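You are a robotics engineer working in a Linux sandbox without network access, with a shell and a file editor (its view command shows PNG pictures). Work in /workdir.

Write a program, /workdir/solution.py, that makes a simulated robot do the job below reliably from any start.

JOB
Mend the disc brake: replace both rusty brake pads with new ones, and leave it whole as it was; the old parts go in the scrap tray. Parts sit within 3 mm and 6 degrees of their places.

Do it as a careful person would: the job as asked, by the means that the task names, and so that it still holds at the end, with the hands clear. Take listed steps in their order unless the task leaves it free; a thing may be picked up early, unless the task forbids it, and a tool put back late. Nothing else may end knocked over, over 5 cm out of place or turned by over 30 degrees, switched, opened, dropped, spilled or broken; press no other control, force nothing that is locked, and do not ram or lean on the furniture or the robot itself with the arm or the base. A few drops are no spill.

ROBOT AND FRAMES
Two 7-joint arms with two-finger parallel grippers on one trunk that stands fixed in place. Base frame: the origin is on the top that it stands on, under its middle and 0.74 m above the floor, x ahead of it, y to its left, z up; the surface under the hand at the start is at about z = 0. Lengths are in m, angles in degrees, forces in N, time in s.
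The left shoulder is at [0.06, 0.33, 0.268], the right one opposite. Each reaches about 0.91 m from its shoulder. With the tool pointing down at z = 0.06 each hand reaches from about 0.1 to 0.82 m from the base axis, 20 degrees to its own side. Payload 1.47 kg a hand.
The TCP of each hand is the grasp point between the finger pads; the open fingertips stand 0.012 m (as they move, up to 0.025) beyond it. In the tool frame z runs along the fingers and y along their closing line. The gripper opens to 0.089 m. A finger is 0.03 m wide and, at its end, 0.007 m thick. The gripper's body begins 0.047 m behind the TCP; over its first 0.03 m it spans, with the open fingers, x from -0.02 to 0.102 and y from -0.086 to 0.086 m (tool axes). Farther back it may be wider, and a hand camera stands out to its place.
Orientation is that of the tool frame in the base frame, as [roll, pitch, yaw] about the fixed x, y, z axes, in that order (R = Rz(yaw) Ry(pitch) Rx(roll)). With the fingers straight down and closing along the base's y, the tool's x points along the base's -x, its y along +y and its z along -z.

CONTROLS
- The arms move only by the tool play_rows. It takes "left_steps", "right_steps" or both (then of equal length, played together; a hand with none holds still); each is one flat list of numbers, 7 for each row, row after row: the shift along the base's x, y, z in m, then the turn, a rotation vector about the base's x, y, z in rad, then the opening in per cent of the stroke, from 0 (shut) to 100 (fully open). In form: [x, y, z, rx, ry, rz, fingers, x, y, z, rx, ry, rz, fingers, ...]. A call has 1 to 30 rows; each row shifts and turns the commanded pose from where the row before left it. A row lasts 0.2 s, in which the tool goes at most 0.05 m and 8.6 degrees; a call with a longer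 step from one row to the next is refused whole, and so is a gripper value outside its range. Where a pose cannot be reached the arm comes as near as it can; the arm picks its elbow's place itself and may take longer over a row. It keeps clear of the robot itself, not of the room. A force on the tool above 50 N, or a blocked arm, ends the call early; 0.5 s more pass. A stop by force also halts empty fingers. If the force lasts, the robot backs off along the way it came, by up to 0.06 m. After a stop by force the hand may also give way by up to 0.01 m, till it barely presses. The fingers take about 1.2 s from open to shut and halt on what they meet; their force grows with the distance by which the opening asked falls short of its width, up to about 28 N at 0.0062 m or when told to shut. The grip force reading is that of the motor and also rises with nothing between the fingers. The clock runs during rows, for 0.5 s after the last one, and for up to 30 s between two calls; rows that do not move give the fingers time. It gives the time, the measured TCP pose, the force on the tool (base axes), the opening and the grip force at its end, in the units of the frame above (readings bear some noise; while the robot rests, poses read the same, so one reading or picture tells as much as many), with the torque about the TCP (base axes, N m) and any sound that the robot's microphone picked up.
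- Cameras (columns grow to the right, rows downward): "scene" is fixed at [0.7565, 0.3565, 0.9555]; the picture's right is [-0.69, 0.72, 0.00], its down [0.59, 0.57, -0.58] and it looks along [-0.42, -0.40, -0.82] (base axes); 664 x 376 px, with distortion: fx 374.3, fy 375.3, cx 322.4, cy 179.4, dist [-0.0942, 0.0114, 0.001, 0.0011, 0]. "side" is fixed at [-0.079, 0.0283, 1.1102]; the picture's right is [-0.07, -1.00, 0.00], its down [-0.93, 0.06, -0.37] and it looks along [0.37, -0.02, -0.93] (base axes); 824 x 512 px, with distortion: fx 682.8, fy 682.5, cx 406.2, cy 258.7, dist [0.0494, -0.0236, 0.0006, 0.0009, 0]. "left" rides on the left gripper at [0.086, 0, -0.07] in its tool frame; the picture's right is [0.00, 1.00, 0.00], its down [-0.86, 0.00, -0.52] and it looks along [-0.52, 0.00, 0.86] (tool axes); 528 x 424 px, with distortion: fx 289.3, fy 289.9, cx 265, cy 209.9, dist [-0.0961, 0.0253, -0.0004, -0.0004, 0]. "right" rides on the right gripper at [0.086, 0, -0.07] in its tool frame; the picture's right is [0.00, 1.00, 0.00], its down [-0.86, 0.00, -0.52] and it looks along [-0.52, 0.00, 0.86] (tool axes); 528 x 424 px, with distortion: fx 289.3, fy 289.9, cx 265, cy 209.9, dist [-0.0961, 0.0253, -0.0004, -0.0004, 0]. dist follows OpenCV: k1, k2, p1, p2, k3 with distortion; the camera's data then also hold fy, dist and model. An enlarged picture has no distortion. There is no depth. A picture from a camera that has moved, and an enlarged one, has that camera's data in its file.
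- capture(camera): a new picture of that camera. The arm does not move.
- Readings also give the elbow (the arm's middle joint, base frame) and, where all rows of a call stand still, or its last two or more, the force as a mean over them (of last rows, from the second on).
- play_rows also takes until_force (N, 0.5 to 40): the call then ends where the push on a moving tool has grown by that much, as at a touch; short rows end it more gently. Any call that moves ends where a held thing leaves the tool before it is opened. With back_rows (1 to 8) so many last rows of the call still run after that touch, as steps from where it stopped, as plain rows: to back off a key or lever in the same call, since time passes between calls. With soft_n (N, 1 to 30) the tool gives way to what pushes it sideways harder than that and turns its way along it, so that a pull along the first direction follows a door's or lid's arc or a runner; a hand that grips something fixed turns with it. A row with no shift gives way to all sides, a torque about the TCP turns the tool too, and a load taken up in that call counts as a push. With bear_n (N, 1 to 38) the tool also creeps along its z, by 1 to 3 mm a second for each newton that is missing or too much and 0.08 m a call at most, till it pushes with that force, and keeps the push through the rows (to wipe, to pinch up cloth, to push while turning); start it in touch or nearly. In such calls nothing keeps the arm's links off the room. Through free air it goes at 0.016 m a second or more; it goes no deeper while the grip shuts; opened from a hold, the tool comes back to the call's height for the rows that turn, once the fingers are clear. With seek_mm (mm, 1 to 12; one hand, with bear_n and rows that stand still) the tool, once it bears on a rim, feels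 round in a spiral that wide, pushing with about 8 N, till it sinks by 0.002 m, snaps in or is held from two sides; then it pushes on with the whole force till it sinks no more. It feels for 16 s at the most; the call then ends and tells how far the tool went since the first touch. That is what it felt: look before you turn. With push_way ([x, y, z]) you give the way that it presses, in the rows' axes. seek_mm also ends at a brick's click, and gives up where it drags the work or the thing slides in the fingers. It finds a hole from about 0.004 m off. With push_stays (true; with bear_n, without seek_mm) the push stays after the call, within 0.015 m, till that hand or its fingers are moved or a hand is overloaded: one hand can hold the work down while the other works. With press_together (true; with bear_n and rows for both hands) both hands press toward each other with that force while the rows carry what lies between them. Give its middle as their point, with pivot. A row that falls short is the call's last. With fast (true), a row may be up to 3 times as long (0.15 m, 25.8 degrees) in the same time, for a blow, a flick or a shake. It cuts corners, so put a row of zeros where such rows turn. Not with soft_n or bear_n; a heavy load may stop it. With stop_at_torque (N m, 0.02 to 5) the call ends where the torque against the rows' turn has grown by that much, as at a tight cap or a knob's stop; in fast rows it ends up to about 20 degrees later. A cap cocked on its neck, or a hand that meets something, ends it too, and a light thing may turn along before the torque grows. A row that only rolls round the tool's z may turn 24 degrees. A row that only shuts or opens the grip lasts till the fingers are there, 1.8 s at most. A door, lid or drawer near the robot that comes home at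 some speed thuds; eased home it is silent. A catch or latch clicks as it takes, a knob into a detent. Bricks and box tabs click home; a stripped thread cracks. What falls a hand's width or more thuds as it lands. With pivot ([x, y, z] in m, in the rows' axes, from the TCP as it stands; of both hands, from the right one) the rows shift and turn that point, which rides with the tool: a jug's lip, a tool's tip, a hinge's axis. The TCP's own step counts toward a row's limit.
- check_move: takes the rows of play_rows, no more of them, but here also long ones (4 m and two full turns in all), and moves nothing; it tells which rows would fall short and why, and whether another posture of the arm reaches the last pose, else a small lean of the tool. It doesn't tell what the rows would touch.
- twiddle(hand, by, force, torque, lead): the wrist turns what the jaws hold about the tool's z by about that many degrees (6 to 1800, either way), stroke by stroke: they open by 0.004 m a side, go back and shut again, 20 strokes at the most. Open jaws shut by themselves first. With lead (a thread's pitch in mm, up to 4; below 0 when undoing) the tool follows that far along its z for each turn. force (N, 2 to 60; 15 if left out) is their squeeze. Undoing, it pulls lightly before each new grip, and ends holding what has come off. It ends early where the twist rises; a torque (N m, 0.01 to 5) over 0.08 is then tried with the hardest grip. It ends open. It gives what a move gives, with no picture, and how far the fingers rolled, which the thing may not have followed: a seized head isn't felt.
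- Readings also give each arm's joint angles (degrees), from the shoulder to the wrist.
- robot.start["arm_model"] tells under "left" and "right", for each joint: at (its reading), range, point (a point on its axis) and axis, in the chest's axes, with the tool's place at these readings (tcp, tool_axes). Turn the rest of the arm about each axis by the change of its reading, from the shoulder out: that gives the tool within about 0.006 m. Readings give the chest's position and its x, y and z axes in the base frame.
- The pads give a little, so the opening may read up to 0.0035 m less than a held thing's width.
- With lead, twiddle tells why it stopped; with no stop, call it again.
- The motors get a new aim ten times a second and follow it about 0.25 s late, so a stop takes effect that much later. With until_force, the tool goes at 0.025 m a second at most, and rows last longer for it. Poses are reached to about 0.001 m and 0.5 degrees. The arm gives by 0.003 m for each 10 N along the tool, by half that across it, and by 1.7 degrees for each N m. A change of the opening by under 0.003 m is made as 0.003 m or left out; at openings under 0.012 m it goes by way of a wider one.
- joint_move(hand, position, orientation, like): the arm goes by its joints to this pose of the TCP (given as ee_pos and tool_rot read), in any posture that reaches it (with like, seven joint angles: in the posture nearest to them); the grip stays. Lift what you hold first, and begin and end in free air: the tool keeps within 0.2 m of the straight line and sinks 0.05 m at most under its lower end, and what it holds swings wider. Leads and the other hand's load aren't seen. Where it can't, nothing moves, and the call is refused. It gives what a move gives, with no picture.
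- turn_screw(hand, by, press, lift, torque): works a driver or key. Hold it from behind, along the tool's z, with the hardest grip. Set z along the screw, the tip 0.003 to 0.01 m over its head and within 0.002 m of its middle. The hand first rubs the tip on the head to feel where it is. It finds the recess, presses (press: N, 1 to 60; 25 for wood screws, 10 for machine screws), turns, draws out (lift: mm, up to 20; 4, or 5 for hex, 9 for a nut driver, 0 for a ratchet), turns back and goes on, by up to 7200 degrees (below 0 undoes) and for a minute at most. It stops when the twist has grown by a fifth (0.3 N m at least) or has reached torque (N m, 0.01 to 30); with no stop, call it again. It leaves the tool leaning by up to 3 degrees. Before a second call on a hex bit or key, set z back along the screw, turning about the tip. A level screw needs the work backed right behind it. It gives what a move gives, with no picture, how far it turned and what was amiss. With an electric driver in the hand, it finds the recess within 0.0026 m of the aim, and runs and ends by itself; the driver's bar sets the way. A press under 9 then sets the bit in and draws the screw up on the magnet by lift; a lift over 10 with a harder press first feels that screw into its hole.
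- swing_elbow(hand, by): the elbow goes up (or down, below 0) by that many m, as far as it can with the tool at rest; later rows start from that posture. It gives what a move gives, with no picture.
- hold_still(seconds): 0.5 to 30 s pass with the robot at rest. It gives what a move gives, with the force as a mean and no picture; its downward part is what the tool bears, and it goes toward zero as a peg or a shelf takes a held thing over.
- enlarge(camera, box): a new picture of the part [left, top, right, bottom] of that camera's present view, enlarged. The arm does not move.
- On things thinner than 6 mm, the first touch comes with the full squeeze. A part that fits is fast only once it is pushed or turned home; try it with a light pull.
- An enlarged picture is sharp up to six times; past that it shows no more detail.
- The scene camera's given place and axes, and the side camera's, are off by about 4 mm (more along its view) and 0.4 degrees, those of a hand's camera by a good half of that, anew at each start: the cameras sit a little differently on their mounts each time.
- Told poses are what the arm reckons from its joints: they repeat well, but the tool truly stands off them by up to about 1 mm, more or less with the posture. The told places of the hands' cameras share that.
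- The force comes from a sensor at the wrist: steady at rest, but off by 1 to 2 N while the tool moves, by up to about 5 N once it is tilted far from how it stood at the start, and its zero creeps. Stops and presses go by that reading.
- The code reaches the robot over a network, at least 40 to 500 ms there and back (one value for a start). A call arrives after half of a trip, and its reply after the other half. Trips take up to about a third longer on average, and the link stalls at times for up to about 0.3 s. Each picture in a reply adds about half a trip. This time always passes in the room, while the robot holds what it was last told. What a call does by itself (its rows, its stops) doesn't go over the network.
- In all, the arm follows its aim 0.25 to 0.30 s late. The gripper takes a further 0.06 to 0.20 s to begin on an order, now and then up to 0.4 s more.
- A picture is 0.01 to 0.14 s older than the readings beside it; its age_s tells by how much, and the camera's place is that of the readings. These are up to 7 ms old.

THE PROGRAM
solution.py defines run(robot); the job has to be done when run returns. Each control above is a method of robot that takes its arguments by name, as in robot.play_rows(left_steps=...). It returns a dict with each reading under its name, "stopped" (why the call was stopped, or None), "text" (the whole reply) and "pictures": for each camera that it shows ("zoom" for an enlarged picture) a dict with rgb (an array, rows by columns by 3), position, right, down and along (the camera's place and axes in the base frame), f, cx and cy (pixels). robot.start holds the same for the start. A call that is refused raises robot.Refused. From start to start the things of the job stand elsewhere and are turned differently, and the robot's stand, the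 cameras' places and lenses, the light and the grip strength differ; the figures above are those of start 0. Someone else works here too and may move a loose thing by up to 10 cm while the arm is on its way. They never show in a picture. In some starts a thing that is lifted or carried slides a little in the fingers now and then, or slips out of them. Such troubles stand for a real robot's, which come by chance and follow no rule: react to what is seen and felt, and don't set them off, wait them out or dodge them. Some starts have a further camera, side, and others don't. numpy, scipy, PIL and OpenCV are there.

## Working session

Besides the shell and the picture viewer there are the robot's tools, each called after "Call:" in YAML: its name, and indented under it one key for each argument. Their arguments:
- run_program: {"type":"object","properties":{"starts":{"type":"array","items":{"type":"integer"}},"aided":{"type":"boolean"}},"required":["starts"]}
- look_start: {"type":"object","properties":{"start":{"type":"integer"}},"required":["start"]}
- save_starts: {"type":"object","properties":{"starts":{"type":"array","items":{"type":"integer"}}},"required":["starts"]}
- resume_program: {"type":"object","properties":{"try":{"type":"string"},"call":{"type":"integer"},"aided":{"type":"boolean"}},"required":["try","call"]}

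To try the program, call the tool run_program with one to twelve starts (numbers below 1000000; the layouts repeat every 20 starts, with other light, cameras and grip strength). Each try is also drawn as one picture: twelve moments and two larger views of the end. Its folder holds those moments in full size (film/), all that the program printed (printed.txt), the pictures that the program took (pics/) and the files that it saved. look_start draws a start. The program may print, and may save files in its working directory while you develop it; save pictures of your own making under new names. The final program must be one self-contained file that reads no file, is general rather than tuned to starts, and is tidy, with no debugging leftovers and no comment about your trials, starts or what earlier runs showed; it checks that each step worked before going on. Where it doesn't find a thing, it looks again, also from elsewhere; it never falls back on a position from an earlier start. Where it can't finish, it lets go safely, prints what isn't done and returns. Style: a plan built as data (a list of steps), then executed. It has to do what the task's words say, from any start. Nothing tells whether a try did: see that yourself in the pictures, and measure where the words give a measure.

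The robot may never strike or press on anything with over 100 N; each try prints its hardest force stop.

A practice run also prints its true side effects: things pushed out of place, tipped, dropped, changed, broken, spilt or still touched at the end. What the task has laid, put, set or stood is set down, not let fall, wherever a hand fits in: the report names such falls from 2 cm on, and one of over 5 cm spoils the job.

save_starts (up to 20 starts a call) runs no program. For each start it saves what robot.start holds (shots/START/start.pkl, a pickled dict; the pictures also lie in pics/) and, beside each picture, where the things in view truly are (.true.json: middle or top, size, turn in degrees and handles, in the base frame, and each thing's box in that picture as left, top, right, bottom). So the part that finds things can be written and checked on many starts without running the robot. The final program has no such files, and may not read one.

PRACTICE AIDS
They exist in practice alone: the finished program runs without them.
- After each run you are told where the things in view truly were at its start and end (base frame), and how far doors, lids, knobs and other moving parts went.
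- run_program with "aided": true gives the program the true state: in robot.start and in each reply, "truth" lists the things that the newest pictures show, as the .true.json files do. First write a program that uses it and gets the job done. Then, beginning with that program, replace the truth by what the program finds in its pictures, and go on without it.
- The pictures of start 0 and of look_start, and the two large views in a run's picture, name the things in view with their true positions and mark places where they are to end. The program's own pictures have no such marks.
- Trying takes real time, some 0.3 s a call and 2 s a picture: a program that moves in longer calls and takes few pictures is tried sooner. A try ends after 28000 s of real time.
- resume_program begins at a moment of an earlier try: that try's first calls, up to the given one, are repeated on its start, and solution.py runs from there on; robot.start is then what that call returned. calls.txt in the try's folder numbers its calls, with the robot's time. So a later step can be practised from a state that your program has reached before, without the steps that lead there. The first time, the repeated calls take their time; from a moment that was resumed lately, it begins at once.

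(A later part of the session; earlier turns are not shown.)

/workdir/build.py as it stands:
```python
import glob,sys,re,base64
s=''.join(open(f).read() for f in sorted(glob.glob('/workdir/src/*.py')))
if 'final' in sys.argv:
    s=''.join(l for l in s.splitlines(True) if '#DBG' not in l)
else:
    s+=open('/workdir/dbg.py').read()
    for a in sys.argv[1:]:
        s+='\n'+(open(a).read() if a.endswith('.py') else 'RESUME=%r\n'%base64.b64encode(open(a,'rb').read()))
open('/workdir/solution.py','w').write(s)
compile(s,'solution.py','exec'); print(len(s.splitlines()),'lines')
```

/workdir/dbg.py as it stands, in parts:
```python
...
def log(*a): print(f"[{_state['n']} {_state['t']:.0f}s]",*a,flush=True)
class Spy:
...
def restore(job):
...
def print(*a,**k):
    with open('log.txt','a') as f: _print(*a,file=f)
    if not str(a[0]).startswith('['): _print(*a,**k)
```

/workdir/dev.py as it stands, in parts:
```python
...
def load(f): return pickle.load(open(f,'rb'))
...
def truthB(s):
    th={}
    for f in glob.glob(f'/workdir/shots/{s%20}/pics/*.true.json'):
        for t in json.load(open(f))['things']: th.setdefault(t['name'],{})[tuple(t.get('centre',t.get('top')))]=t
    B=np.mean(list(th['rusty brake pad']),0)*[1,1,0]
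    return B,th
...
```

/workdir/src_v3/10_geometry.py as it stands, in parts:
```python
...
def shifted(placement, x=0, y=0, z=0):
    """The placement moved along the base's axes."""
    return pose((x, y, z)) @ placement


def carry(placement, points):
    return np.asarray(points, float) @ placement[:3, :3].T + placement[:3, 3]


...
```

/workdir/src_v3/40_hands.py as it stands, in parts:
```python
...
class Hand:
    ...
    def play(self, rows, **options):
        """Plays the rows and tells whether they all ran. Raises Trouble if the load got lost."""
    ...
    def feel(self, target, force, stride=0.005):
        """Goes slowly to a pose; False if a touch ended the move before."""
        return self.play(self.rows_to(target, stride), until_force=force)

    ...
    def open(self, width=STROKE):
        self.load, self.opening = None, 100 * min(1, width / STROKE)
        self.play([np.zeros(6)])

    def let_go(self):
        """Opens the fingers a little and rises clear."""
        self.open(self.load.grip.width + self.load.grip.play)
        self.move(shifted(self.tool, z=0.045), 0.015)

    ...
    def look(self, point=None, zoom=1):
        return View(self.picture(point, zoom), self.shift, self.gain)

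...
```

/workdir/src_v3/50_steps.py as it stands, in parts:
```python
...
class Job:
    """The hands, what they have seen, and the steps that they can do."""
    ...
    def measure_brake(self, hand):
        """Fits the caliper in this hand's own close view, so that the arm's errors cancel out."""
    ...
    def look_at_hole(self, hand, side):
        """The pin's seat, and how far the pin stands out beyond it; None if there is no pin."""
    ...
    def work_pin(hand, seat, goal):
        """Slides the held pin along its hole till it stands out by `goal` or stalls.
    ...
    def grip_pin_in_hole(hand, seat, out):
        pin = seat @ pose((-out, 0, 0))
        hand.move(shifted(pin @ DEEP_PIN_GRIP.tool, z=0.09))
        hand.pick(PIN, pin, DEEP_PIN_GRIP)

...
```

```bash
cd /workdir && grep -v "   find" runs/019_start0/log.txt | cut -c1-230
```

```text
[0 0s] == look round on the left
[3 2s] calibration left [ 0.0739  2.9023 -2.716 ] 0.9382716049382716
[4 2s] == clear the left hand
[5 5s] == look round on the right
[8 7s] calibration right [-2.1917 -0.8985 -0.6514] 0.9444444444444444
[9 7s] == loosen the right pin
[11 17s] brake right [389.6 -74.6   0.2   0.2   0.1   0.2] 0.995049504950495
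[11 17s] pin in hole 0.0 [ 0.8  0.1  0.  -0.   0.   0. ] 1.0
[27 40s] worked 7 out 0.0281 mm/stroke [3.7 5.5] [ 8.4 -0.7 -0.9]
[32 45s] brake right [389.7 -75.    0.1   0.1   0.    0.1] 0.9554455445544554
[32 45s] pin in hole 0.027999999999999997 [-27.4   0.1  -0.1   0.    0.   -0. ] 0.921875
[32 45s] == put the right pin in the dish
[34 46s] brake right [389.6 -75.3  -0.1   0.1   0.    0.1] 0.9653465346534653
[34 46s] pin in hole 0.027999999999999997 [-27.4   0.2  -0.1   0.    0.    0. ] 0.9375
[50 68s] worked 7 out 0.059 mm/stroke [3.9 5.9] [ 0.2 -1.2 -1.1]
[53 72s] pin in hand [ 0.3 -0.5 -0.6 -0.  -0.1  0.1] [ 210.6 -103.6  148.3    0.1   -0.1    0.2] 1.0
[58 78s] in dish []
[60 81s] pin in hand [ 0.2  0.3 -0.1  0.   0.1  0.1] [ 252.4 -293.4   50.9   -0.1    3.1  -89.9] 1.0
[64 86s]    STOP stopped in row 7 (right hand): the force on the tool changed by as much as was asked; the commanded pose now l [([0.2527, -0.3004, 0.0299], [0.2, -0.4, -0.3], 0.0137)]
[65 88s] laid at [ 0.1  0.1  5.4 -0.1  0.3  0.1]
[72 95s] in dish [array([-47.5, -16.9,  11.2,  -0. ,   3. ,  -0.2])]
[72 95s] == loosen the left pin
[75 101s] brake right [389.4 -74.8  -0.1   0.1   0.1   0.1] 0.9603960396039604
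[75 101s] pin in hole 0.0 [ 1.  -0.1 -0.1  0.   0.  -0. ] 1.0
[93 126s] worked 9 out 0.0296 mm/stroke [2.2 4.3 6. ] [ 9.6 -1.2 -1.1]
[98 131s] brake right [389.7 -75.3  -0.1  -0.    0.    0.1] 0.9653465346534653
[98 131s] pin in hole 0.03 [-28.9   0.4  -0.1   0.    0.    0. ] 0.9375
[98 131s] == put the left pin in the dish
[100 132s] brake right [389.4 -75.   -0.1   0.1   0.1   0.1] 0.9752475247524752
[100 132s] pin in hole 0.028999999999999998 [-29.1   0.3  -0.    0.    0.    0. ] 0.953125
[115 154s] worked 8 out 0.0607 mm/stroke [2.1 6.8] [0.7 0.  0.4]
[118 158s] pin in hand [ 0.9 -0.6 -1.2 -0.  -0.4  0.1] [210.7 -47.7 148.6   0.1  -0.4   0.1] 1.0
[123 166s] in dish [array([-47.5, -16.9,  11.2,  -0. ,   3. ,  -0.1])]
[125 169s] pin in hand [-0.8 -0.1  0.1  0.   0.3  0. ] [ 287.9 -294.7   51.2   -0.2    3.2  -90.1] 1.0
[129 174s]    STOP stopped in row 7 (right hand): the force on the tool changed by as much as was asked; the commanded pose now l [([0.2878, -0.3001, 0.0299], [-0.1, -0.2, 0.0], 0.0137)]
[130 175s] laid at [-0.6 -0.6  5.2 -0.  -0.  -0.1]
[137 181s] in dish [array([-46.6,  16.4,  11.2,  -0. ,   3. ,  -0. ]), array([-47.2, -28.2,  11.1,  -0. ,   3. ,   4.7])]
[137 181s] == scrap the near rusty pad
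[140 187s] brake right [389.8 -74.8   0.    0.1   0.1   0.1] 0.9603960396039604
[140 187s] rusty there 1.0
[156 210s] pad in hand [ 8.   0.7  0.7  0.3 -5.7 -0.1] [ 437.8 -325.    85.7    0.5   54.5  -95.4] tool [  -4.5    0.5  104.9 -180.    29.5 -179.9] 0.9869281045751634
[160 218s] laid 55.719785919817056 0.09365447930996539 [ 431.8 -437.5   36.  -179.9  -25.3   86. ] [-0.2  0.3  2.6]
[167 225s] tray covered 0.31175858
[167 225s] == scrap the far rusty pad
[170 231s] brake right [389.8 -75.3  -0.2   0.    0.1   0.1] 0.995049504950495
[170 231s] rusty there 1.0
[187 255s] pad in hand [-1.6 -0.5  0.2 -0.3  1.   0.1] [ 440.3 -320.9   91.6   -0.6  -59.7   85.6] tool [   7.3   -1.2  104.3 -179.7   34.3    0.1] 0.9071428571428571
[191 263s]    STOP stopped in row 5 (right hand): the force on the tool changed by as much as was asked; the commanded pose now l [([0.4357, -0.3806, 0.048], [0.5, 0.1, -1.1], 0.0279)]
[192 264s] laid 59.309582973674466 0.09354507910769295 [ 435.  -380.1   47.9  179.9  -24.9   84.9] [0.2 0.1 0.2]
[199 271s] tray covered 0.49648827
[199 271s] == clear the right hand
[201 275s] == fit the first new pad
[203 278s] brake left [388.1 -73.9   1.    0.1   0.3  -0. ] 0.995049504950495
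[207 286s] racked pad True [273.5 201.8   9.9   0.1   0.2 161.7] 0.9454545454545454
[219 306s] pad in hand [-0.  -0.4  0.7  0.6  0.8  0.2] [ 411.4  -72.6  192.6    0.1    0.6 -179.7] tool [  2.9   1.4 105.1 179.6  19.1  -0.4] 0.9214285714285714
[225 314s]    STOP stopped in row 12 (left hand): the force on the tool changed by as much as was asked; the commanded pose now l [([0.4093, -0.0749, 0.2057], [0.0, 0.1, -2.1], 0.0279)]
[226 316s] pad down [-0.3 -0.4  3.7  0.1 -0.1 -0. ] [ 0.1  0.2 -2.8]
[228 318s] pad in hand [-1.7 -0.3 -4.2 -0.3  1.1  0. ] [413.3 -74.1 187.5  -0.6   1.1 180. ] tool [  2.5   1.2 109.3 179.9  17.9  -0.4] 0.9142857142857143
[236 328s]    STOP stopped in row 12 (left hand): the force on the tool changed by as much as was asked; the commanded pose now l [([0.411, -0.0751, 0.211], [-0.4, 0.8, -1.3], 0.0279)]
[237 329s] pad down [-1.5 -0.6  4.8 -0.2 -0.1 -0. ] [-0.3  0.7 -2.4]
[239 332s] pad in hand [-0.6  0.3 -5.1 -0.   0.   0. ] [411.8 -72.9 186.7  -0.3  -0.3 180. ] tool [  3.1   0.9 114.4 179.9  17.9  -0.4] 0.6428571428571429
[246 341s] pad down [-0.5  0.6 -0.4  0.   0.2 -0.1] [0.5 1.7 3.1]
[251 346s] brake left [388.  -73.8   0.8   0.1   0.3   0. ] 0.9504950495049505
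[251 346s] pad seated near [ 0.  0.  0.  0.  0. -0.] 0.0 0.0016071222
[251 346s] pad seated far [-0.3  0.3 -0.   0.1 -0.2 -0. ] 1.0 1.0
[251 346s] == fit the second new pad
[253 347s] brake left [388.  -73.7   0.7   0.1   0.3   0.1] 0.9504950495049505
[255 353s] racked pad False [345.5 177.9   9.2   0.1   0.6 161.7] 0.9454545454545454
[271 375s] pad in hand [-2.   1.  -3.2  0.3  1.2 -0.1] [365.2 -72.8 188.5   0.2   1.4   0. ] tool [  -5.2   -1.2  108.7 -180.    21.4 -179.8] 0.9006622516556292
[275 379s]    STOP stopped in row 3 (left hand): the force on the tool changed by as much as was asked; the commanded pose now li [([0.3633, -0.076, 0.2679], [0.0, 0.5, -2.9], 0.0279)]
[276 380s] pad down [ 2.2 -0.7 62.4 -0.2 -0.2  0.1] [ 0.2  0.4 -2.7]
[278 382s] pad in hand [-0.4 -0.5  0.1 -0.1  0.4  0.1] [365.5 -74.6 192.3  -0.1   0.7   0.1] tool [  -5.5   -0.7  108.6  179.9   21.8 -180. ] 0.9205298013245033
[284 390s]    STOP stopped in row 12 (left hand): the force on the tool changed by as much as was asked; the commanded pose now l [([0.3611, -0.0745, 0.2049], [0.8, 0.0, -1.8], 0.0279)]
[285 391s] pad down [ 0.4 -0.1 -0.4 -0.3 -0.2  0. ] [ 2.8 -0.8 -3.1]
[289 395s] brake left [388.1 -74.    1.2   0.1   0.2   0. ] 0.9504950495049505
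[289 395s] pad seated near [-0.3  0.5  1.6 -0.1 -0.2 -0.1] 0.9 1.0
[289 395s] pad seated far [-0.3  0.1 -0.1  0.  -0.2 -0.1] 1.0 1.0
[289 395s] == clear the left hand
[290 399s] == enter the left pin
[294 402s] in dish [array([-47. , -28.2,  11.1,  -0. ,   3. ,   4.5]), array([-46.5,  16.3,  11.1,   0. ,   3. ,   0.1])]
[311 425s] pin in hand [-0.4 -0.  -0.4 -0.  -0.1  0.2] [213.9 -49.1 149.7   0.    0.1   0.1] 1.0
[313 427s] entered 0 0 0.07153640904315256 [ 0.  -0.3 -1. ]
[319 437s] worked 6 out 0.0277 mm/stroke [3.6 3.5] [-8.6  1.3  0.2]
[324 442s] brake right [389.4 -75.1  -0.4   0.1   0.3   0.1] 0.9554455445544554
[324 442s] pin in hole 0.027999999999999997 [-27.5  -0.4  -0.2  -0.    0.    0. ] 0.953125
[324 442s] == press the left pin home
[326 443s] brake right [389.3 -75.2  -0.3   0.    0.3   0.1] 0.9603960396039604
[326 443s] pin in hole 0.027999999999999997 [-27.5  -0.4  -0.2  -0.    0.   -0. ] 0.96875
[332 455s] pressed [-0.9  0.2  0.1  0.4  0.9 -1. ] [-32.2  -4.6   7.4]
[336 460s] brake right [389.5 -75.   -0.2   0.1   0.2   0.1] 0.995049504950495
[336 460s] pin in hole 0.0 [ 0.7 -0.3 -0.1 -0.   0.  -0. ] 1.0
[336 460s] == enter the right pin
[340 465s] in dish [array([-46.5, -28.1,  11.1,  -0. ,   3. ,   4.1])]
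[350 485s]    fallen a pin [ 242.6 -295.    12.3  -10.1    2.4  -85.6] 0.95
[351 485s] grip 0 0.014 False [ 243.  -300.9   33.2  180.    -2.4   94.4] -0.00011835129938532474
[359 502s]    STOP stopped in row 15 (right hand): the force on the tool changed by as much as was asked; the commanded pose now  [([0.2429, -0.3016, 0.0375], [-0.5, -0.8, 0.9], 0.0239)]
[359 502s] touched [-0.5 -0.2 -4.3  0.3  0.  -0.3]
[361 505s] gripped width 0.0
enter the right pin: the fingers did not get hold of a pin
[366 512s] brake right [389.  -74.8  -0.4   0.1   0.4   0.1] 0.9603960396039604
[366 512s] == enter the right pin
[375 526s]    fallen a pin [ 248.7 -294.7   10.7    7.8    3.1  -84.6] 0.94
[376 526s] grip 1 0.014 True [ 249.9 -307.8   31.2  180.    -3.1   95.4] 0.004094907562690056
[384 544s]    STOP stopped in row 15 (right hand): the force on the tool changed by as much as was asked; the commanded pose now  [([0.2497, -0.3085, 0.0298], [-1.4, -0.7, 4.6], 0.0207)]
[384 544s] touched [-0.7 -0.3  1.3  0.  -0.1 -0.1]
[392 558s]    STOP stopped in row 13 (right hand): the force on the tool changed by as much as was asked; the commanded pose now  [([0.1954, 0.0437, 0.0273], [-0.5, -0.3, 0.6], 0.0137)]
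[405 579s]    fallen a pin [195.5  56.4  10.5   4.4   3.8 -84.8] 0.89
[406 579s] grip 0 0.014 False [196.   50.   31.4 180.   -3.8  95.2] 0.00909263092322912
[412 597s]    STOP stopped in row 16 (right hand): the force on the tool changed by as much as was asked; the commanded pose now  [([0.1966, 0.0503, 0.0262], [-0.8, -0.4, 0.6], 0.0224)]
[412 597s] touched [-0.1  0.6  5.2 -0.   0.1  0.1]
[420 610s] pin in hand [-1.6 -0.5 -3.1  0.  -0.5 -0. ] [ 211.9 -103.5  146.7    0.1   -0.2    0.2] 1.0
[424 615s] entered 0 0 0.07148239645284449 [-0.3  0.1 -1.2]
[429 623s] worked 5 out 0.0276 mm/stroke [3.7] [-8.4 -2.1 -2.6]
[434 628s] brake right [389.4 -74.9   0.1   0.1   0.2   0.1] 0.9504950495049505
[434 628s] pin in hole 0.026 [-26.6   0.3  -0.1   0.    0.    0. ] 0.953125
[434 628s] == press the right pin home
[436 629s] brake right [389.2 -75.   -0.3   0.1   0.3   0.1] 0.9554455445544554
[436 629s] pin in hole 0.026 [-26.8   0.3  -0.1  -0.    0.    0. ] 0.953125
[441 640s]    STOP stopped in row 27 (right hand): the force on the tool changed by as much as was asked; the commanded pose now  [([0.3108, -0.1038, 0.1647], [-2.6, -0.5, 1.1], 0.0)]
[441 640s] pressed [-0.6 -0.5 -0.1 -0.1  0.7 -0.4] [-2.6 -0.5  1.1]
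[445 644s] brake right [389.2 -75.   -0.2   0.1   0.3   0.1] 0.995049504950495
[445 644s] pin in hole 0.0 [ 0.6  0.4 -0.1  0.   0.  -0. ] 1.0
[445 644s] == clear the right hand
Done.
```

```bash
cd /workdir && grep -v "   find" runs/019_start3/log.txt | cut -c1-260 | sed -n '20,200p'
```

```text
[70 107s] laid at [-0.7  0.4  4.4 -0.1 -0.2 -0.1]
[77 115s] in dish [array([-49. , -18. ,  11.1,  -0. ,   3. ,   0.5])]
[77 115s] == loosen the left pin
[80 122s] brake right [336.4  23.5  -1.4  -0.1   0.4   0.1] 0.9455445544554455
[80 122s] pin in hole 0.0 [ 1.   0.1 -0.1 -0.   0.   0. ] 0.9375
[102 158s] worked 14 out 0.0293 mm/stroke [1.3 1.5 3.5 3.3] [10.2 -0.6 -1. ]
[107 164s] brake right [336.   23.4  -1.6  -0.2   0.5   0.1] 0.9405940594059405
[107 164s] pin in hole 0.024000000000000004 [-23.8   0.6  -0.1  -0.    0.    0. ] 1.0
[107 164s] == put the left pin in the dish
[109 166s] brake right [336.2  23.4  -1.7  -0.2   0.4   0.1] 0.9405940594059405
[109 166s] pin in hole 0.024000000000000004 [-23.7   0.6  -0.1   0.    0.   -0. ] 0.984375
[129 197s] worked 11 out 0.058 mm/stroke [1.6 2.3 7.5] [-0.1 -2.   0.5]
[132 201s] pin in hand [ 4.  -0.2 -1.5 -0.  -0.8  0.3] [161.6  52.4 146.   -0.2  -0.4   0. ] 1.0
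[137 208s] in dish [array([-49.1, -17.4,  11.1,  -0. ,   3. ,  -0.1])]
[138 212s] short [ 237.4 -193.9   66.3 -179.9   -3.6   90. ] [ 229.7 -233.5  105.3 -179.8   -8.6   89.6] [175.2, 66.5, -145.2, 179.1, 43.8, 68.3, -97.3]
put the left pin in the dish: the right arm fell short of its aim
[138 212s] == put the left pin in the dish
[143 215s] in dish [array([-48.4, -17.4,  11.1,  -0. ,   3. ,  -0.2])]
[145 219s] pin in hand [-0.6  0.   0.7  0.   3.5  0. ] [ 236.4 -191.1   51.9   -0.2    6.4  -90. ] 1.0
[149 225s]    STOP stopped in row 8 (right hand): the force on the tool changed by as much as was asked; the commanded pose now l [([0.2374, -0.1935, 0.0291], [0.3, -0.3, 0.5], 0.0133)]
[150 226s] laid at [ 0.2  0.   3.5  0.  -0.1  0.1]
[157 232s] in dish [array([-48.7,  15.7,  11.2,  -0. ,   3. ,   0.6]), array([-49. , -18.3,  11.2,  -0. ,   3. ,   0.5])]
[157 232s] == scrap the near rusty pad
[160 240s] brake right [336.2  23.4  -1.7  -0.1   0.4   0.1] 0.9405940594059405
[160 240s] rusty there 1.0
[177 266s] pad in hand [ 2.3  0.2 -1.1  0.3 -0.3  0.2] [ 423.4 -226.9   89.3   -0.5   59.7 -104.5] tool [  -9.2    0.8  105.7 -179.8   34.9 -179.7] 0.9806451612903225
[181 274s] laid 58.870836531284574 0.09501611540123459 [ 400.9 -337.8   35.4  180.   -25.    76. ] [ 1.  -0.4  0.6]
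[188 282s] tray covered 0.31070137
[188 282s] == scrap the far rusty pad
[191 288s] brake right [336.3  23.6  -1.7  -0.2   0.4   0.1] 0.995049504950495
[191 288s] rusty there 1.0
[208 314s] pad in hand [-2.1  0.1 -0.4  0.1  0.1 -0.3] [ 427.7 -224.7   89.2    0.1  -59.7   76. ] tool [  9.7  -0.6 104.1 179.9  34.8   0. ] 0.8642857142857143
[212 322s]    STOP stopped in row 4 (right hand): the force on the tool changed by as much as was asked; the commanded pose now l [([0.4155, -0.2791, 0.0479], [0.2, -0.7, -3.5], 0.0279)]
[213 324s] laid 58.44174652498395 0.09341912041505371 [ 415.6 -279.    47.8  180.   -25.1   76. ] [ 0.7 -0.9 -2.6]
[220 331s] tray covered 0.5208105
[220 331s] == clear the right hand
[222 335s] == fit the first new pad
[224 339s] brake left [339.4  25.7   0.9  -0.    0.2   0.2] 0.995049504950495
[232 350s] racked pad True [234.5 284.1   9.5  -0.2   0.3 173.1] 0.9636363636363636
[244 371s] pad in hand [-1.  -0.1  0.7  0.1  0.9 -0.1] [363.7  27.1 192.5   0.2   0.9 180. ] tool [   3.8    0.5  105.2 -179.9   19.4    0.2] 0.9142857142857143
[250 380s] pad down [-1.2  0.8 -0.4  0.2  0.3 -0.1] [1.  1.1 1.5]
[255 385s] brake left [339.7  25.8   0.9  -0.    0.1   0.2] 0.9900990099009901
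[255 385s] pad seated near [0. 0. 0. 0. 0. 0.] 0.0 0.0072030937
[255 385s] pad seated far [-0.4  0.2 -0.3  0.2 -0.3 -0.1] 1.0 1.0
[255 385s] == fit the second new pad
[257 387s] brake left [339.8  25.5   0.9  -0.1   0.1   0.2] 0.9603960396039604
[259 393s] racked pad False [310.  274.4   9.1  -0.2   0.6 173. ] 0.9454545454545454
[273 415s] pad in hand [ 0.1  0.   0.3 -0.3  0.  -0.1] [316.7  25.8 192.3  -0.4   0.1  -0.1] tool [  -4.6   -0.8  105.4  179.8   20.1 -180. ] 0.9205298013245033
[281 426s] pad down [ 0.7 -0.3 -1.7 -0.3 -0.2 -0.1] [2.8 0.1 0.6]
[286 431s] brake left [339.6  25.8   1.   -0.    0.3   0.2] 0.995049504950495
[286 431s] pad seated near [-0.5  0.3  1.  -0.1 -0.3 -0.1] 0.8 1.0
[286 431s] pad seated far [-0.4  0.1 -0.5  0.2 -0.3 -0.1] 1.0 1.0
[286 431s] == clear the left hand
[287 435s] == enter the left pin
[291 438s] in dish [array([-48.6, -18.6,  11.1,  -0. ,   3. ,  -0.1]), array([-47.8,  15.9,  11.2,  -0. ,   3. ,  -0. ])]
[294 444s] short [ 201.9 -198.    70.2 -180.    -3.    89.9] [ 202.1 -198.7   94.5  180.    -3.    89.9] [160.8, 106.7, -113.4, 174.4, 71.4, 109.6, -102.6]
enter the left pin: the right arm fell short of its aim
[297 448s] brake right [336.7  23.8  -1.5  -0.1   0.2   0.2] 0.9306930693069307
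[297 448s] == enter the left pin
[307 462s]    fallen a pin [ 234.2 -194.9    9.3    6.     0.1  -89.9] 0.94
[308 462s] grip 0 0.014 False [ 234.2 -199.9   30.5  180.    -0.1   90.1] 0.004840506577601824
[316 484s]    STOP stopped in row 16 (right hand): the force on the tool changed by as much as was asked; the commanded pose now  [([0.2344, -0.1998, 0.0291], [-0.1, -0.2, 0.7], 0.0237)]
[316 484s] touched [ 0.1  0.2  1.4  0.1  0.3 -0.4]
[324 498s] pin in hand [-3.2 -0.7  1.1  0.   3.2  0.3] [159.   50.6 149.5   0.3   3.1   0.5] 1.0
[327 503s] entered 0 0 0.07219632339615162 [-0.1 -0.3 -1.8]
[335 517s] worked 8 out 0.0273 mm/stroke [4.7 2.7] [-10.9   1.3  -1.4]
[340 522s] brake right [336.7  23.5  -1.5  -0.2   0.2   0.1] 0.9405940594059405
[340 522s] pin in hole 0.027999999999999997 [-29.2  -0.8  -0.1  -0.    0.    0. ] 0.96875
[340 522s] == press the left pin home
[342 524s] brake right [336.1  23.6  -1.8  -0.1   0.6   0.1] 0.9455445544554455
[342 524s] pin in hole 0.03 [-29.6  -0.9  -0.1   0.    0.   -0. ] 0.953125
[346 536s] pressed [-3.3  1.1  0.3  0.5  0.9 -0.5] [-26.7  -6.1  10. ]
[350 540s] brake right [336.4  23.4  -1.9  -0.2   0.5   0.1] 0.995049504950495
[350 540s] pin in hole 0.0 [ 0.9 -0.4 -0.  -0.   0.   0. ] 0.96875
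[350 540s] == enter the right pin
[354 546s] in dish [array([-48.9, -21.1,  11.1,  -0. ,   3. ,   4.3])]
[357 551s] short [ 200.1 -198.1   70.2 -180.    -3.    94.3] [ 199.9 -198.3   96.4 -180.    -3.    94.3] [164.1, 100.5, -115.6, 174.7, 68.4, 103.6, -104.7]
enter the right pin: the right arm fell short of its aim
[360 556s] brake right [336.3  23.9  -1.8  -0.1   0.5   0.1] 0.9900990099009901
[360 556s] == enter the right pin
[379 586s]    fallen a pin [ 325.8 -364.7   23.5    3.6   -7.3   79.3] 0.46
[398 628s]    fallen a pin [ 197.1 -193.8   16.1   -8.5    1.7  -85.5] 0.93
enter the right pin: a pin lies where the fingers cannot get at it
[408 634s] brake right [336.2  23.7  -1.6  -0.1   0.6   0.1] 0.995049504950495
[408 634s] == enter the right pin
[417 645s]    fallen a pin [ 196.7 -194.2   12.8   -2.3    0.   -85.2] 0.93
enter the right pin: a pin lies where the fingers cannot get at it
[427 651s] brake right [337.   23.4  -1.5  -0.2   0.1   0.1] 0.9306930693069307
[427 651s] == enter the right pin
[436 662s]    fallen a pin [ 196.8 -194.9   14.    -1.6    1.1  -85.4] 0.93
enter the right pin: a pin lies where the fingers cannot get at it
[446 668s] brake right [336.1  23.3  -1.7  -0.2   0.5   0.1] 0.995049504950495
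[446 668s] == enter the right pin
[455 679s]    fallen a pin [ 197.1 -191.9   13.7    3.    -4.8  -85.5] 0.93
[456 679s] grip 0 0.014 False [ 197.3 -195.1   35.3  180.     4.8   94.5] 0.0008701459996313814
[464 699s]    STOP stopped in row 15 (right hand): the force on the tool changed by as much as was asked; the commanded pose now  [([0.197, -0.195, 0.038], [-0.3, -0.3, 2.2], 0.0241)]
[464 699s] touched [-0.1 -0.3 -2.7  0.1  0.1 -0.2]
[466 702s] gripped width 0.0
enter the right pin: the fingers did not get hold of a pin
[471 710s] brake right [337.   23.9  -1.8  -0.1   0.    0.1] 0.8663366336633663
Not done: enter the right pin; press the right pin home; clear the right hand
```

```bash
cd /workdir && cat > t_l.py <<'E'
from dev import *
for s in range(20):
    B,th=truthB(s)
    print(s,B[:2].round(3),{k:[ (kk[:2], v.get('yaw',v.get('turn'))) for kk,v in vv.items()] for k,vv in th.items() if k in('pin dish','scrap tray','pad holder')})
st=load('shots/0/start.pkl')
print(json.dumps(st['arm_model']['right']))
print(st['right_joint angles'])
E
python3 t_l.py; grep -n "short\|LOST" runs/018*/log.txt runs/019_start4/log.txt | cut -c1-250; diff <(sed -n '/def let_go/,/^$/p' src_v2/40_hands.py) <(sed -n '/def let_go/,/^$/p' src/40_hands.py); grep -n "let_go" src_v2/50_steps.py
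```

```text
0 [ 0.39  -0.075] {'pin dish': [((0.27, -0.34), -90.0)], 'scrap tray': [((0.436, -0.372), -95.0)]}
1 [0.39  0.075] {'pad holder': [((0.215, 0.233), -54.0)], 'pin dish': [((0.27, -0.19), -90.0)]}
2 [0.39  0.025] {'pad holder': [((0.354, 0.29), -77.0)], 'pin dish': [((0.27, -0.24), -90.0)], 'scrap tray': [((0.48, -0.287), -94.0)]}
3 [0.34  0.025] {'scrap tray': [((0.418, -0.277), -104.0)], 'pad holder': [((0.265, 0.28), -97.0)], 'pin dish': [((0.22, -0.24), -90.0)]}
4 [0.39  0.075] {'pad holder': [((0.382, 0.356), -53.0)], 'scrap tray': [((0.459, -0.257), -85.0)]}
5 [0.39  0.025] {'pad holder': [((0.226, 0.249), -80.0)]}
6 [ 0.34  -0.025] {'pad holder': [((0.199, 0.246), -75.0)]}
7 [ 0.39  -0.075] {'pad holder': [((0.239, 0.201), -55.0)]}
8 [0.39  0.025] {'pad holder': [((0.246, 0.255), -113.0)]}
9 [ 0.34  -0.025] {'pad holder': [((0.315, 0.272), -115.0)], 'scrap tray': [((0.435, -0.313), -61.0)]}
10 [ 0.39  -0.075] {'pad holder': [((0.392, 0.223), -93.0)], 'pin dish': [((0.27, -0.34), -90.0)], 'scrap tray': [((0.494, -0.338), -83.0)]}
11 [0.39  0.025] {'pad holder': [((0.237, 0.27), -73.0)], 'scrap tray': [((0.519, -0.26), -56.0)]}
12 [ 0.39  -0.075] {'pad holder': [((0.229, 0.119), -67.0)], 'pin dish': [((0.27, -0.34), -90.0)]}
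13 [ 0.34  -0.025] {'pad holder': [((0.346, 0.287), -67.0)]}
14 [0.39  0.025] {'pad holder': [((0.305, 0.268), -105.0)]}
15 [0.34  0.075] {'pad holder': [((0.284, 0.348), -121.0)], 'pin dish': [((0.22, -0.19), -90.0)], 'scrap tray': [((0.506, -0.092), -89.0)]}
16 [ 0.29  -0.075] {'scrap tray': [((0.427, -0.338), -99.0)], 'pad holder': [((0.259, 0.203), -119.0)]}
17 [0.34  0.025] {'scrap tray': [((0.397, -0.289), -112.0)], 'pin dish': [((0.22, -0.24), -90.0)], 'pad holder': [((0.202, 0.219), -107.0)]}
18 [0.39  0.025] {'pad holder': [((0.211, 0.196), -53.0)]}
19 [0.39  0.025] {'pin dish': [((0.27, -0.24), -90.0)], 'scrap tray': [((0.508, -0.284), -61.0)], 'pad holder': [((0.269, 0.275), -109.0)]}
{"at": [68.55, -31.89, -27.54, 116.46, -14.17, 92.33, -135.9], "range": [[-175.0, 175.0], [-116.0, 118.0], [-175.0, 175.0], [-3.0, 181.0], [-175.0, 175.0], [-95.0, 178.0], [-175.0, 175.0]], "point": [[0.06, -0.33, 0.0], [0.06, -0.33, 0.0], [0.0034, -0.4741, 0.2488], [0.0404, -0.4462, 0.2734], [0.2972, -0.2239, 0.3626], [0.2972, -0.2239, 0.3626], [0.3519, -0.171, 0.2656]], "axis": [[0.0, 0.0, 1.0], [-0.9307, 0.3657, 0.0], [-0.1932, -0.4918, 0.849], [-0.6817, 0.6896, 0.2443], [0.7178, 0.695, 0.0412], [-0.6956, 0.7184, -0.0004], [0.0006, 0.0, -1.0]], "slides": [false, false, false, false, false, false, false], "tcp": [0.352, -0.171, 0.1158], "tool_axes": [[-1.0, 0.0005, -0.0006], [0.0005, 1.0, 0.0], [0.0006, 0.0, -1.0]]}
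[68.5, -31.9, -27.5, 116.5, -14.2, 92.3, -135.9]
runs/018_start3/log.txt:82:[183 266s] LOST a pin [184.5 -97.1 191.1   0.3   6.3 -39.6] stopped in row 7 (right hand): the held thing left the tool; the commanded pose is now the measured one
runs/018_start4/log.txt:132:[302 414s] LOST a pin [215.7 100.6 147.6  -0.3  -0.3   0. ] stopped in row 1 (right hand): the held thing left the tool; the commanded pose is now the measured one
1c1
<     def let_go(self, play=0.012):
---
>     def let_go(self):
3c3
<         self.open(self.load.width + play)
---
>         self.open(self.load.grip.width + self.load.grip.play)
180:            hand.let_go()
190:            hand.let_go()
203:        hand.let_go(0.008)
233:        hand.let_go()
281:        hand.let_go()
319:        hand.let_go(0.016)
```

```bash
cd /workdir && grep -v "   find" runs/019_start4/log.txt | cut -c1-200 | sed -n '55,200p'; cat > t_j.py <<'E'
import sys,glob,pickle
for run in sys.argv[1:]:
    print(run)
    for f in sorted(glob.glob(f'runs/{run}/p*.pkl')):
        p=pickle.load(open(f,'rb')); s=p['state']; h=p['cam']
        print(f[-8:-4],h,s[h+'_ee_pos'],s[h+'_tool_rot'],s[h+'_joint angles'],s[h+'_elbow'])
E
python3 t_j.py 018_start3 | head -24;  python3 t_j.py 019_start3 | head -30
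```

```text
[229 332s] pad in hand [ 1.1  0.  -1.   0.2  0.2  0.1] [ 412.1   76.6  191.2    0.3    0.3 -179.8] tool [  3.5   1.2 107.2 179.7  20.   -0.3] 0.9214285714285714
[237 342s] pad down [-0.1 -0.2 -1.3 -0.  -0.1 -0.1] [-1.9  1.7  4.1]
[242 347s] brake left [391.2  76.3   1.6   0.1  -0.3   0.1] 0.995049504950495
[242 347s] pad seated near [-0.  0.  0. -0.  0. -0.] 0.0 0.0
[242 347s] pad seated far [-0.1 -0.3  0.2  0.1 -0.1 -0. ] 0.9833333333333333 1.0
[242 347s] == fit the second new pad
[244 348s] brake left [391.3  76.5   1.    0.1  -0.3   0. ] 1.0
[246 355s] racked pad False [ 416.9  381.2   11.1    0.1   -0.5 -143.2] 0.9545454545454546
[261 378s] pad in hand [-1.1  0.4 -0.5 -0.2  0.6  0. ] [366.1  76.7 190.8  -0.5   0.2  -0.3] tool [ -4.7  -1.2 106.2 179.4  20.7 179.8] 0.9205298013245033
[267 386s]    STOP stopped in row 12 (left hand): the force on the tool changed by as much as was asked; the commanded pose now l [([0.3622, 0.0748, 0.2065], [-0.6, 0.5, -1.8], 0.0281)]
[268 387s] pad down [-0.8 -0.1  3.4  0.2  0.2  0.3] [-0.6  0.4 -2.6]
[270 390s] pad in hand [ 0.4  0.7 -4.2  0.3  0.1 -0.3] [368.3  76.9 188.    0.1  -0.3  -0.5] tool [  -5.2   -1.4  110.4  179.7   20.8 -179.9] 0.9271523178807947
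[276 398s] pad down [-0.8 -0.6 -1.1 -0.   0.1  0.1] [-0.2  3.7  3.9]
[280 402s] brake left [391.   76.4   1.    0.1  -0.2   0.1] 1.0
[280 402s] pad seated near [-0.4 -0.5  1.1  0.  -0.3  0. ] 0.8 1.0
[280 402s] pad seated far [-0.1 -0.2  0.1  0.1 -0.1 -0. ] 0.9833333333333333 1.0
[280 402s] == clear the left hand
[281 406s] == enter the left pin
[285 409s] in dish [array([-47.7, -19.8,  11.2,  -0. ,   3. ,   2. ]), array([-47.1,  16.1,  11.1,   0. ,   3. ,   0.1])]
[300 431s] pin in hand [-0.  -0.2 -0.5 -0.   0.3 -0.1] [213.3 101.9 149.   -0.1   0.2  -0.4] 1.0
[304 436s] entered 0 0 0.07207863708734746 [-0.3 -0.1 -0.4]
[313 451s] worked 9 out 0.0275 mm/stroke [6.  1.2 2.2] [-10.7  -1.2   0.6]
[318 456s] brake right [389.1  73.8  -0.5   0.    0.3  -0. ] 0.9603960396039604
[318 456s] pin in hole 0.03 [-30.9  -0.7  -0.1   0.    0.    0. ] 0.921875
[318 456s] == press the left pin home
[320 457s] brake right [389.   73.8  -0.4  -0.    0.3  -0. ] 0.9603960396039604
[320 457s] pin in hole 0.03 [-30.9  -0.8  -0.1  -0.    0.   -0. ] 0.96875
[326 470s] pressed [-1.5  1.1  0.4  0.2  0.7 -0.9] [-23.1  -3.9   4.1]
[330 474s] brake right [389.3  73.8  -0.2  -0.1   0.2  -0. ] 0.9900990099009901
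[330 474s] pin in hole 0.0 [ 0.9 -0.6 -0.1  0.   0.   0. ] 0.953125
[330 474s] == enter the right pin
[334 479s] in dish [array([-47.3,  16.9,  11.1,  -0. ,   3. ,  -0.2])]
[351 502s] pin in hand [ 0.1 -0.5 -0.2 -0.   0.  -0.1] [214.5  45.4 149.3  -0.1   0.   -0.1] 1.0
[354 506s] entered 0 0 0.07113153701767039 [-0.1  0.2 -0.4]
[360 516s] worked 6 out 0.028 mm/stroke [5.5 5.5] [-5.7  1.8 -1.9]
[365 521s] brake right [389.   73.9  -0.4  -0.    0.3  -0. ] 0.9702970297029703
[365 521s] pin in hole 0.03 [-29.5  -0.3  -0.1  -0.    0.   -0. ] 0.9375
[365 521s] == press the right pin home
[367 522s] brake right [389.3  73.8  -0.3  -0.    0.4  -0. ] 0.9653465346534653
[367 522s] pin in hole 0.03 [-29.6  -0.3  -0.   -0.    0.    0. ] 0.921875
[373 532s]    STOP stopped in row 18 (right hand): the force on the tool changed by as much as was asked; the commanded pose now  [([0.2884, 0.0463, 0.1641], [-0.1, 0.1, 0.0], 0.0)]
[373 532s] pressed [21.9  0.5  0.8  0.7  0.3 -0.5] [-0.1  0.1  0. ]
[377 536s] brake right [389.6  73.9  -0.4  -0.    0.2  -0. ] 0.9900990099009901
[377 536s] pin in hole 0.022000000000000002 [-21.6   0.4  -0.1  -0.    0.   -0. ] 0.984375
[377 536s] == press the right pin home
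[379 537s] brake right [389.4  73.5  -0.2  -0.    0.4  -0. ] 0.9900990099009901
[379 537s] pin in hole 0.022000000000000002 [-21.7   0.5  -0.1   0.    0.    0. ] 0.984375
[385 546s]    STOP stopped in row 14 (right hand): the force on the tool changed by as much as was asked; the commanded pose now  [([0.2894, 0.0466, 0.1642], [-0.1, 0.3, -0.1], 0.0)]
[385 546s] pressed [21.   1.   0.7  0.4  0.7 -0.3] [-0.1  0.3 -0.1]
[389 549s] brake right [388.9  73.8  -0.7  -0.    0.3   0. ] 0.995049504950495
[389 549s] pin in hole 0.02 [-20.1   0.9  -0.    0.    0.   -0. ] 1.0
[389 549s] == press the right pin home
[391 550s] brake right [388.9  73.7  -0.3  -0.1   0.4   0. ] 0.995049504950495
[391 550s] pin in hole 0.020999999999999998 [-20.1   0.9  -0.1  -0.    0.    0. ] 1.0
[397 559s]    STOP stopped in row 13 (right hand): the force on the tool changed by as much as was asked; the commanded pose now  [([0.2904, 0.0473, 0.1643], [-0.1, 0.1, -0.3], 0.0)]
[397 559s] pressed [19.6  1.4  0.6  0.2  0.2 -0.2] [-0.1  0.1 -0.3]
[401 562s] brake right [389.4  74.   -0.1   0.    0.3  -0. ] 0.995049504950495
[401 562s] pin in hole 0.019 [-19.5   0.7  -0.1   0.    0.   -0. ] 1.0
[401 562s] == press the right pin home
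[403 564s] brake right [389.4  73.7  -0.3  -0.    0.3  -0. ] 0.995049504950495
[403 564s] pin in hole 0.019 [-19.3   0.7  -0.1  -0.    0.   -0. ] 1.0
[409 572s]    STOP stopped in row 13 (right hand): the force on the tool changed by as much as was asked; the commanded pose now  [([0.291, 0.0468, 0.1643], [0.3, -0.3, -0.1], 0.0)]
[409 572s] pressed [19.1  1.   0.4  0.7  0.3 -0.5] [ 0.3 -0.3 -0.1]
[413 576s] brake right [388.9  73.9  -0.6  -0.    0.3   0. ] 0.995049504950495
[413 576s] pin in hole 0.017 [-16.    0.5  -0.1  -0.    0.    0. ] 1.0
[413 576s] == press the right pin home
[415 577s] brake right [389.6  73.3  -0.3  -0.1   0.3  -0.1] 0.995049504950495
[415 577s] pin in hole 0.017 [-16.1   0.5   0.   -0.    0.    0. ] 1.0
[421 588s]    STOP stopped in row 21 (right hand): the force on the tool changed by as much as was asked; the commanded pose now  [([0.3108, 0.0454, 0.1639], [-1.7, -0.4, 0.1], 0.0)]
[421 588s] pressed [-0.3 -0.1  0.7  0.1  1.   0. ] [-1.7 -0.4  0.1]
[425 591s] brake right [389.4  73.9  -0.3  -0.    0.3  -0. ] 0.995049504950495
[425 591s] pin in hole 0.0 [ 1.1  0.3 -0.   0.   0.  -0. ] 0.9375
[425 591s] == clear the right hand
Done.
018_start3
p003 left [0.32, 0.2204, 0.4005] [-179.8, -19.8, -180.0] [55.5, -23.5, -28.6, 106.8, -0.9, 111.2, -149.5] [0.039, 0.4059, 0.5551]
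p004 left [0.32, 0.2204, 0.4005] [-179.8, -19.8, -180.0] [55.5, -23.5, -28.6, 106.8, -0.9, 111.2, -149.5] [0.039, 0.4059, 0.5551]
p008 right [0.3199, -0.2202, 0.4003] [179.7, -19.9, -179.9] [34.2, -20.4, -13.1, 106.8, 3.4, 111.4, -156.7] [0.0219, -0.37, 0.5612]
p009 right [0.3199, -0.2202, 0.4003] [179.7, -19.9, -179.9] [34.2, -20.4, -13.1, 106.8, 3.4, 111.4, -156.7] [0.0219, -0.37, 0.5612]
p011 right [0.3244, 0.02, 0.2797] [-179.9, 17.8, -179.8] [40.5, -15.4, 17.6, 127.2, -12.2, 58.5, -116.7] [0.027, -0.3371, 0.564]
p037 right [0.3233, 0.0234, 0.2801] [-180.0, 17.6, -179.9] [34.0, -15.7, 23.8, 126.8, -10.0, 58.4, -118.0] [0.021, -0.3311, 0.5631]
p039 right [0.3219, 0.0241, 0.2799] [179.9, 18.4, -179.8] [34.1, -16.0, 24.1, 127.3, -10.6, 57.8, -117.3] [0.019, -0.332, 0.5631]
p064 right [0.2165, -0.2934, 0.1607] [179.7, -14.8, 89.7] [-3.8, -75.4, -4.8, 176.7, 10.3, 79.8, -96.6] [-0.21, -0.317, 0.3921]
p065 right [0.2165, -0.2934, 0.1607] [179.7, -14.8, 89.7] [-3.8, -75.4, -4.8, 176.7, 10.3, 79.8, -96.6] [-0.21, -0.317, 0.3921]
p068 right [0.323, 0.0249, 0.2804] [-179.5, 17.9, -179.8] [24.2, -16.8, 33.0, 126.5, -7.1, 58.4, -120.1] [0.0091, -0.321, 0.5608]
p082 right [0.163, -0.0038, 0.1606] [180.0, -0.7, 179.9] [35.9, -23.8, 35.3, 147.8, 17.6, 53.6, -121.9] [-0.022, -0.3519, 0.553]
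p086 right [0.2194, -0.2897, 0.1609] [-180.0, -15.0, 90.1] [-2.6, -73.8, -4.5, 176.3, 10.9, 78.7, -96.2] [-0.2071, -0.3222, 0.4001]
p087 right [0.2194, -0.2897, 0.1609] [-180.0, -15.0, 90.1] [-2.6, -73.8, -4.5, 176.3, 10.9, 78.7, -96.2] [-0.2071, -0.3222, 0.4001]
p089 right [0.2011, -0.1971, 0.0652] [179.6, -3.9, 89.8] [83.6, -81.8, -69.9, 179.5, -69.8, 78.0, -6.6] [0.0769, -0.6211, 0.3279]
p100 right [0.2186, -0.2886, 0.1606] [-179.9, -15.0, 89.8] [55.4, -109.3, -51.4, 172.1, -43.7, 102.5, -38.0] [-0.07, -0.5899, 0.202]
p101 right [0.2186, -0.2886, 0.1606] [-179.9, -15.0, 89.8] [55.4, -109.3, -51.4, 172.1, -43.7, 102.5, -38.0] [-0.07, -0.5899, 0.202]
p104 right [0.3235, 0.0233, 0.2805] [-179.6, 18.3, -179.7] [139.3, -38.2, -61.4, 122.8, -52.0, 80.8, -86.4] [0.212, -0.4001, 0.5139]
p132 right [0.3221, 0.0237, 0.2799] [179.9, 17.6, -179.7] [164.3, 38.6, -117.6, 126.1, 24.4, 62.0, -145.1] [-0.0851, -0.2409, 0.5121]
p134 right [0.3226, 0.023, 0.2795] [-179.6, 18.0, -179.5] [164.1, 38.8, -117.3, 126.2, 24.1, 61.9, -145.0] [-0.0861, -0.2399, 0.5112]
p159 right [0.2186, -0.2888, 0.1605] [-179.8, -14.9, 90.3] [138.9, 81.0, -151.4, 172.9, 39.8, 96.6, -127.6] [-0.1359, -0.1251, 0.359]
p160 right [0.2186, -0.2888, 0.1605] [-179.8, -14.9, 90.3] [138.9, 81.0, -151.4, 172.9, 39.8, 96.6, -127.6] [-0.1359, -0.1251, 0.359]
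p163 right [0.3224, 0.0234, 0.2799] [-179.8, 18.2, 179.9] [149.1, 61.6, -115.5, 123.7, 46.8, 75.7, -161.5] [-0.128, -0.1619, 0.4272]
p180 right [0.1641, 0.0532, 0.1613] [-179.4, -0.4, 179.7] [171.4, 40.7, -104.8, 134.4, 43.6, 66.3, -139.0] [-0.1109, -0.253, 0.4991]
019_start3
p003 left [0.3202, 0.2202, 0.4006] [179.8, -19.8, -179.9] [55.6, -23.3, -28.5, 106.7, -1.1, 111.3, -149.5] [0.039, 0.4049, 0.5551]
p004 left [0.3202, 0.2202, 0.4006] [179.8, -19.8, -179.9] [55.6, -23.3, -28.5, 106.7, -1.1, 111.3, -149.5] [0.039, 0.4049, 0.5551]
p008 right [0.3197, -0.2197, 0.4002] [179.7, -19.9, -179.8] [34.2, -20.4, -13.1, 106.8, 3.5, 111.4, -156.7] [0.022, -0.37, 0.561]
p009 right [0.3197, -0.2197, 0.4002] [179.7, -19.9, -179.8] [34.2, -20.4, -13.1, 106.8, 3.5, 111.4, -156.7] [0.022, -0.37, 0.561]
p011 right [0.3001, 0.0179, 0.2753] [-179.7, 7.9, -179.6] [42.9, -14.1, 14.5, 124.7, -3.6, 64.9, -121.9] [0.0351, -0.3351, 0.5651]
p036 right [0.2968, 0.0224, 0.2751] [179.9, 7.9, -179.8] [36.8, -14.5, 20.6, 124.6, -1.7, 64.6, -122.6] [0.0279, -0.3308, 0.564]
p038 right [0.2956, 0.0243, 0.2751] [179.8, 8.0, -179.8] [36.9, -14.4, 20.8, 124.5, -1.7, 64.5, -122.2] [0.0289, -0.33, 0.5641]
p058 right [0.1625, -0.0032, 0.1614] [179.8, -0.4, -179.8] [37.7, -23.7, 33.7, 147.9, 16.7, 53.2, -121.2] [-0.0189, -0.354, 0.5539]
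p062 right [0.218, -0.2936, 0.1596] [-179.9, -15.1, 90.1] [-1.8, -73.9, -6.8, 176.4, 8.6, 78.7, -95.6] [-0.2071, -0.328, 0.399]
p063 right [0.218, -0.2936, 0.1596] [-179.9, -15.1, 90.1] [-1.8, -73.9, -6.8, 176.4, 8.6, 78.7, -95.6] [-0.2071, -0.328, 0.399]
p065 right [0.2011, -0.1943, 0.065] [179.3, -3.6, 90.0] [85.8, -81.8, -70.3, 179.0, -70.6, 78.5, -5.0] [0.0881, -0.6199, 0.3268]
p076 right [0.2175, -0.2902, 0.1601] [-179.6, -14.9, 89.8] [56.2, -110.2, -51.6, 171.9, -44.1, 103.8, -37.2] [-0.0651, -0.5912, 0.1968]
p077 right [0.2175, -0.2902, 0.1601] [-179.6, -14.9, 89.8] [56.2, -110.2, -51.6, 171.9, -44.1, 103.8, -37.2] [-0.0651, -0.5912, 0.1968]
p080 right [0.2971, 0.0236, 0.2741] [-179.8, 8.1, 179.9] [145.1, -44.9, -64.0, 120.5, -47.7, 85.6, -85.2] [0.243, -0.3999, 0.4919]
p107 right [0.297, 0.0226, 0.2747] [179.9, 8.0, -179.7] [164.8, 34.3, -118.6, 123.4, 26.0, 70.1, -145.3] [-0.0669, -0.2479, 0.524]
p109 right [0.2959, 0.0238, 0.2747] [180.0, 8.0, -179.7] [164.7, 34.3, -118.3, 123.3, 25.9, 70.1, -145.1] [-0.067, -0.2471, 0.524]
p132 right [0.1626, 0.0531, 0.1611] [-179.7, -0.2, 180.0] [172.9, 39.1, -105.4, 135.0, 42.3, 64.8, -138.1] [-0.1059, -0.2583, 0.5042]
p136 right [0.2183, -0.2898, 0.16] [179.6, -15.1, 89.2] [139.7, 81.9, -152.6, 173.7, 39.5, 96.2, -126.1] [-0.1399, -0.1279, 0.3559]
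p137 right [0.2183, -0.2898, 0.16] [179.6, -15.1, 89.2] [139.7, 81.9, -152.6, 173.7, 39.5, 96.2, -126.1] [-0.1399, -0.1279, 0.3559]
p142 right [0.2194, -0.2891, 0.16] [180.0, -14.8, 90.0] [138.7, 81.4, -151.3, 173.1, 40.1, 96.6, -127.5] [-0.136, -0.1249, 0.357]
p143 right [0.2194, -0.2891, 0.16] [180.0, -14.8, 90.0] [138.7, 81.4, -151.3, 173.1, 40.1, 96.6, -127.5] [-0.136, -0.1249, 0.357]
p145 right [0.237, -0.1936, 0.0662] [-179.7, -3.5, 90.0] [154.5, 90.5, -104.7, 171.3, 78.8, 94.0, -106.9] [-0.183, -0.1581, 0.279]
p156 right [0.2195, -0.2884, 0.1603] [-179.7, -15.1, 90.1] [136.9, 81.6, -150.1, 172.6, 41.1, 97.8, -128.9] [-0.1289, -0.117, 0.3559]
p157 right [0.2195, -0.2884, 0.1603] [-179.7, -15.1, 90.1] [136.9, 81.6, -150.1, 172.6, 41.1, 97.8, -128.9] [-0.1289, -0.117, 0.3559]
p160 right [0.2962, 0.0241, 0.2746] [179.9, 8.4, -179.8] [146.9, 59.5, -116.1, 120.7, 48.5, 85.8, -162.6] [-0.116, -0.1591, 0.437]
p176 right [0.4034, -0.3112, 0.1505] [-179.8, -24.8, 76.1] [108.9, 34.1, -123.6, 148.7, 57.4, 70.2, -126.8] [0.0562, -0.1831, 0.5269]
p177 right [0.4034, -0.3112, 0.1505] [-179.8, -24.8, 76.1] [108.9, 34.1, -123.6, 148.7, 57.4, 70.2, -126.8] [0.0562, -0.1831, 0.5269]
p188 right [0.4099, -0.3039, 0.1504] [179.8, -25.2, 76.3] [108.2, 34.3, -121.8, 148.1, 59.0, 70.1, -126.7] [0.058, -0.181, 0.526]
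p191 right [0.2967, 0.0237, 0.2749] [179.8, 8.0, 179.9] [151.2, 51.8, -115.3, 121.4, 42.5, 80.5, -157.9] [-0.1069, -0.1841, 0.4669]Exception ignored on flushing sys.stdout:
BrokenPipeError: [Errno 32] Broken pipe
```

```bash
cd /workdir && ls shots/16/pics shots/6/pics; cat > x.py <<'E'
def run(robot):
    robot=Spy(robot); job=Job(robot); restore(job); hand=job.right
    def truth():
        r=robot.capture(camera='right'); t=r['truth']; t=t['things'] if isinstance(t,dict) else t
        log('TRUTH',[x for x in t if 'pin' in x['name'] and 'dish' not in x['name']])
    seat,out=job.look_at_hole(hand,'right'); truth()
    job.grip_pin_in_hole(hand,seat,out); job.work_pin(hand,seat,0.052); hand.let_go()
    for goal in (0.064,0.067,0.070,0.073):
        seat,out=job.look_at_hole(hand,'right'); truth()
        job.grip_pin_in_hole(hand,seat,out)
        hand.feel(shifted(hand.tool,*seat[:3,0]*(out-goal)),12,0.003)
        log('force',hand.force)
        hand.let_go(); hand.play([np.zeros(6)]*15)
    job.measure_brake(hand); truth()
    hand.look(carry(seat,(0.0,0,0)),3)
E
python3 build.py runs/019_start0/state032.pkl x.py
```

```text
shots/16/pics:
000_left.json
000_left.png
000_left.true.json
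000_right.json
000_right.png
000_right.true.json
000_scene.json
000_scene.png
000_scene.true.json
000_side.json
000_side.png
000_side.true.json

shots/6/pics:
000_left.json
000_left.png
000_left.true.json
000_right.json
000_right.png
000_right.true.json
000_scene.json
000_scene.png
000_scene.true.json
000_side.json
000_side.png
000_side.true.json
1468 lines
```

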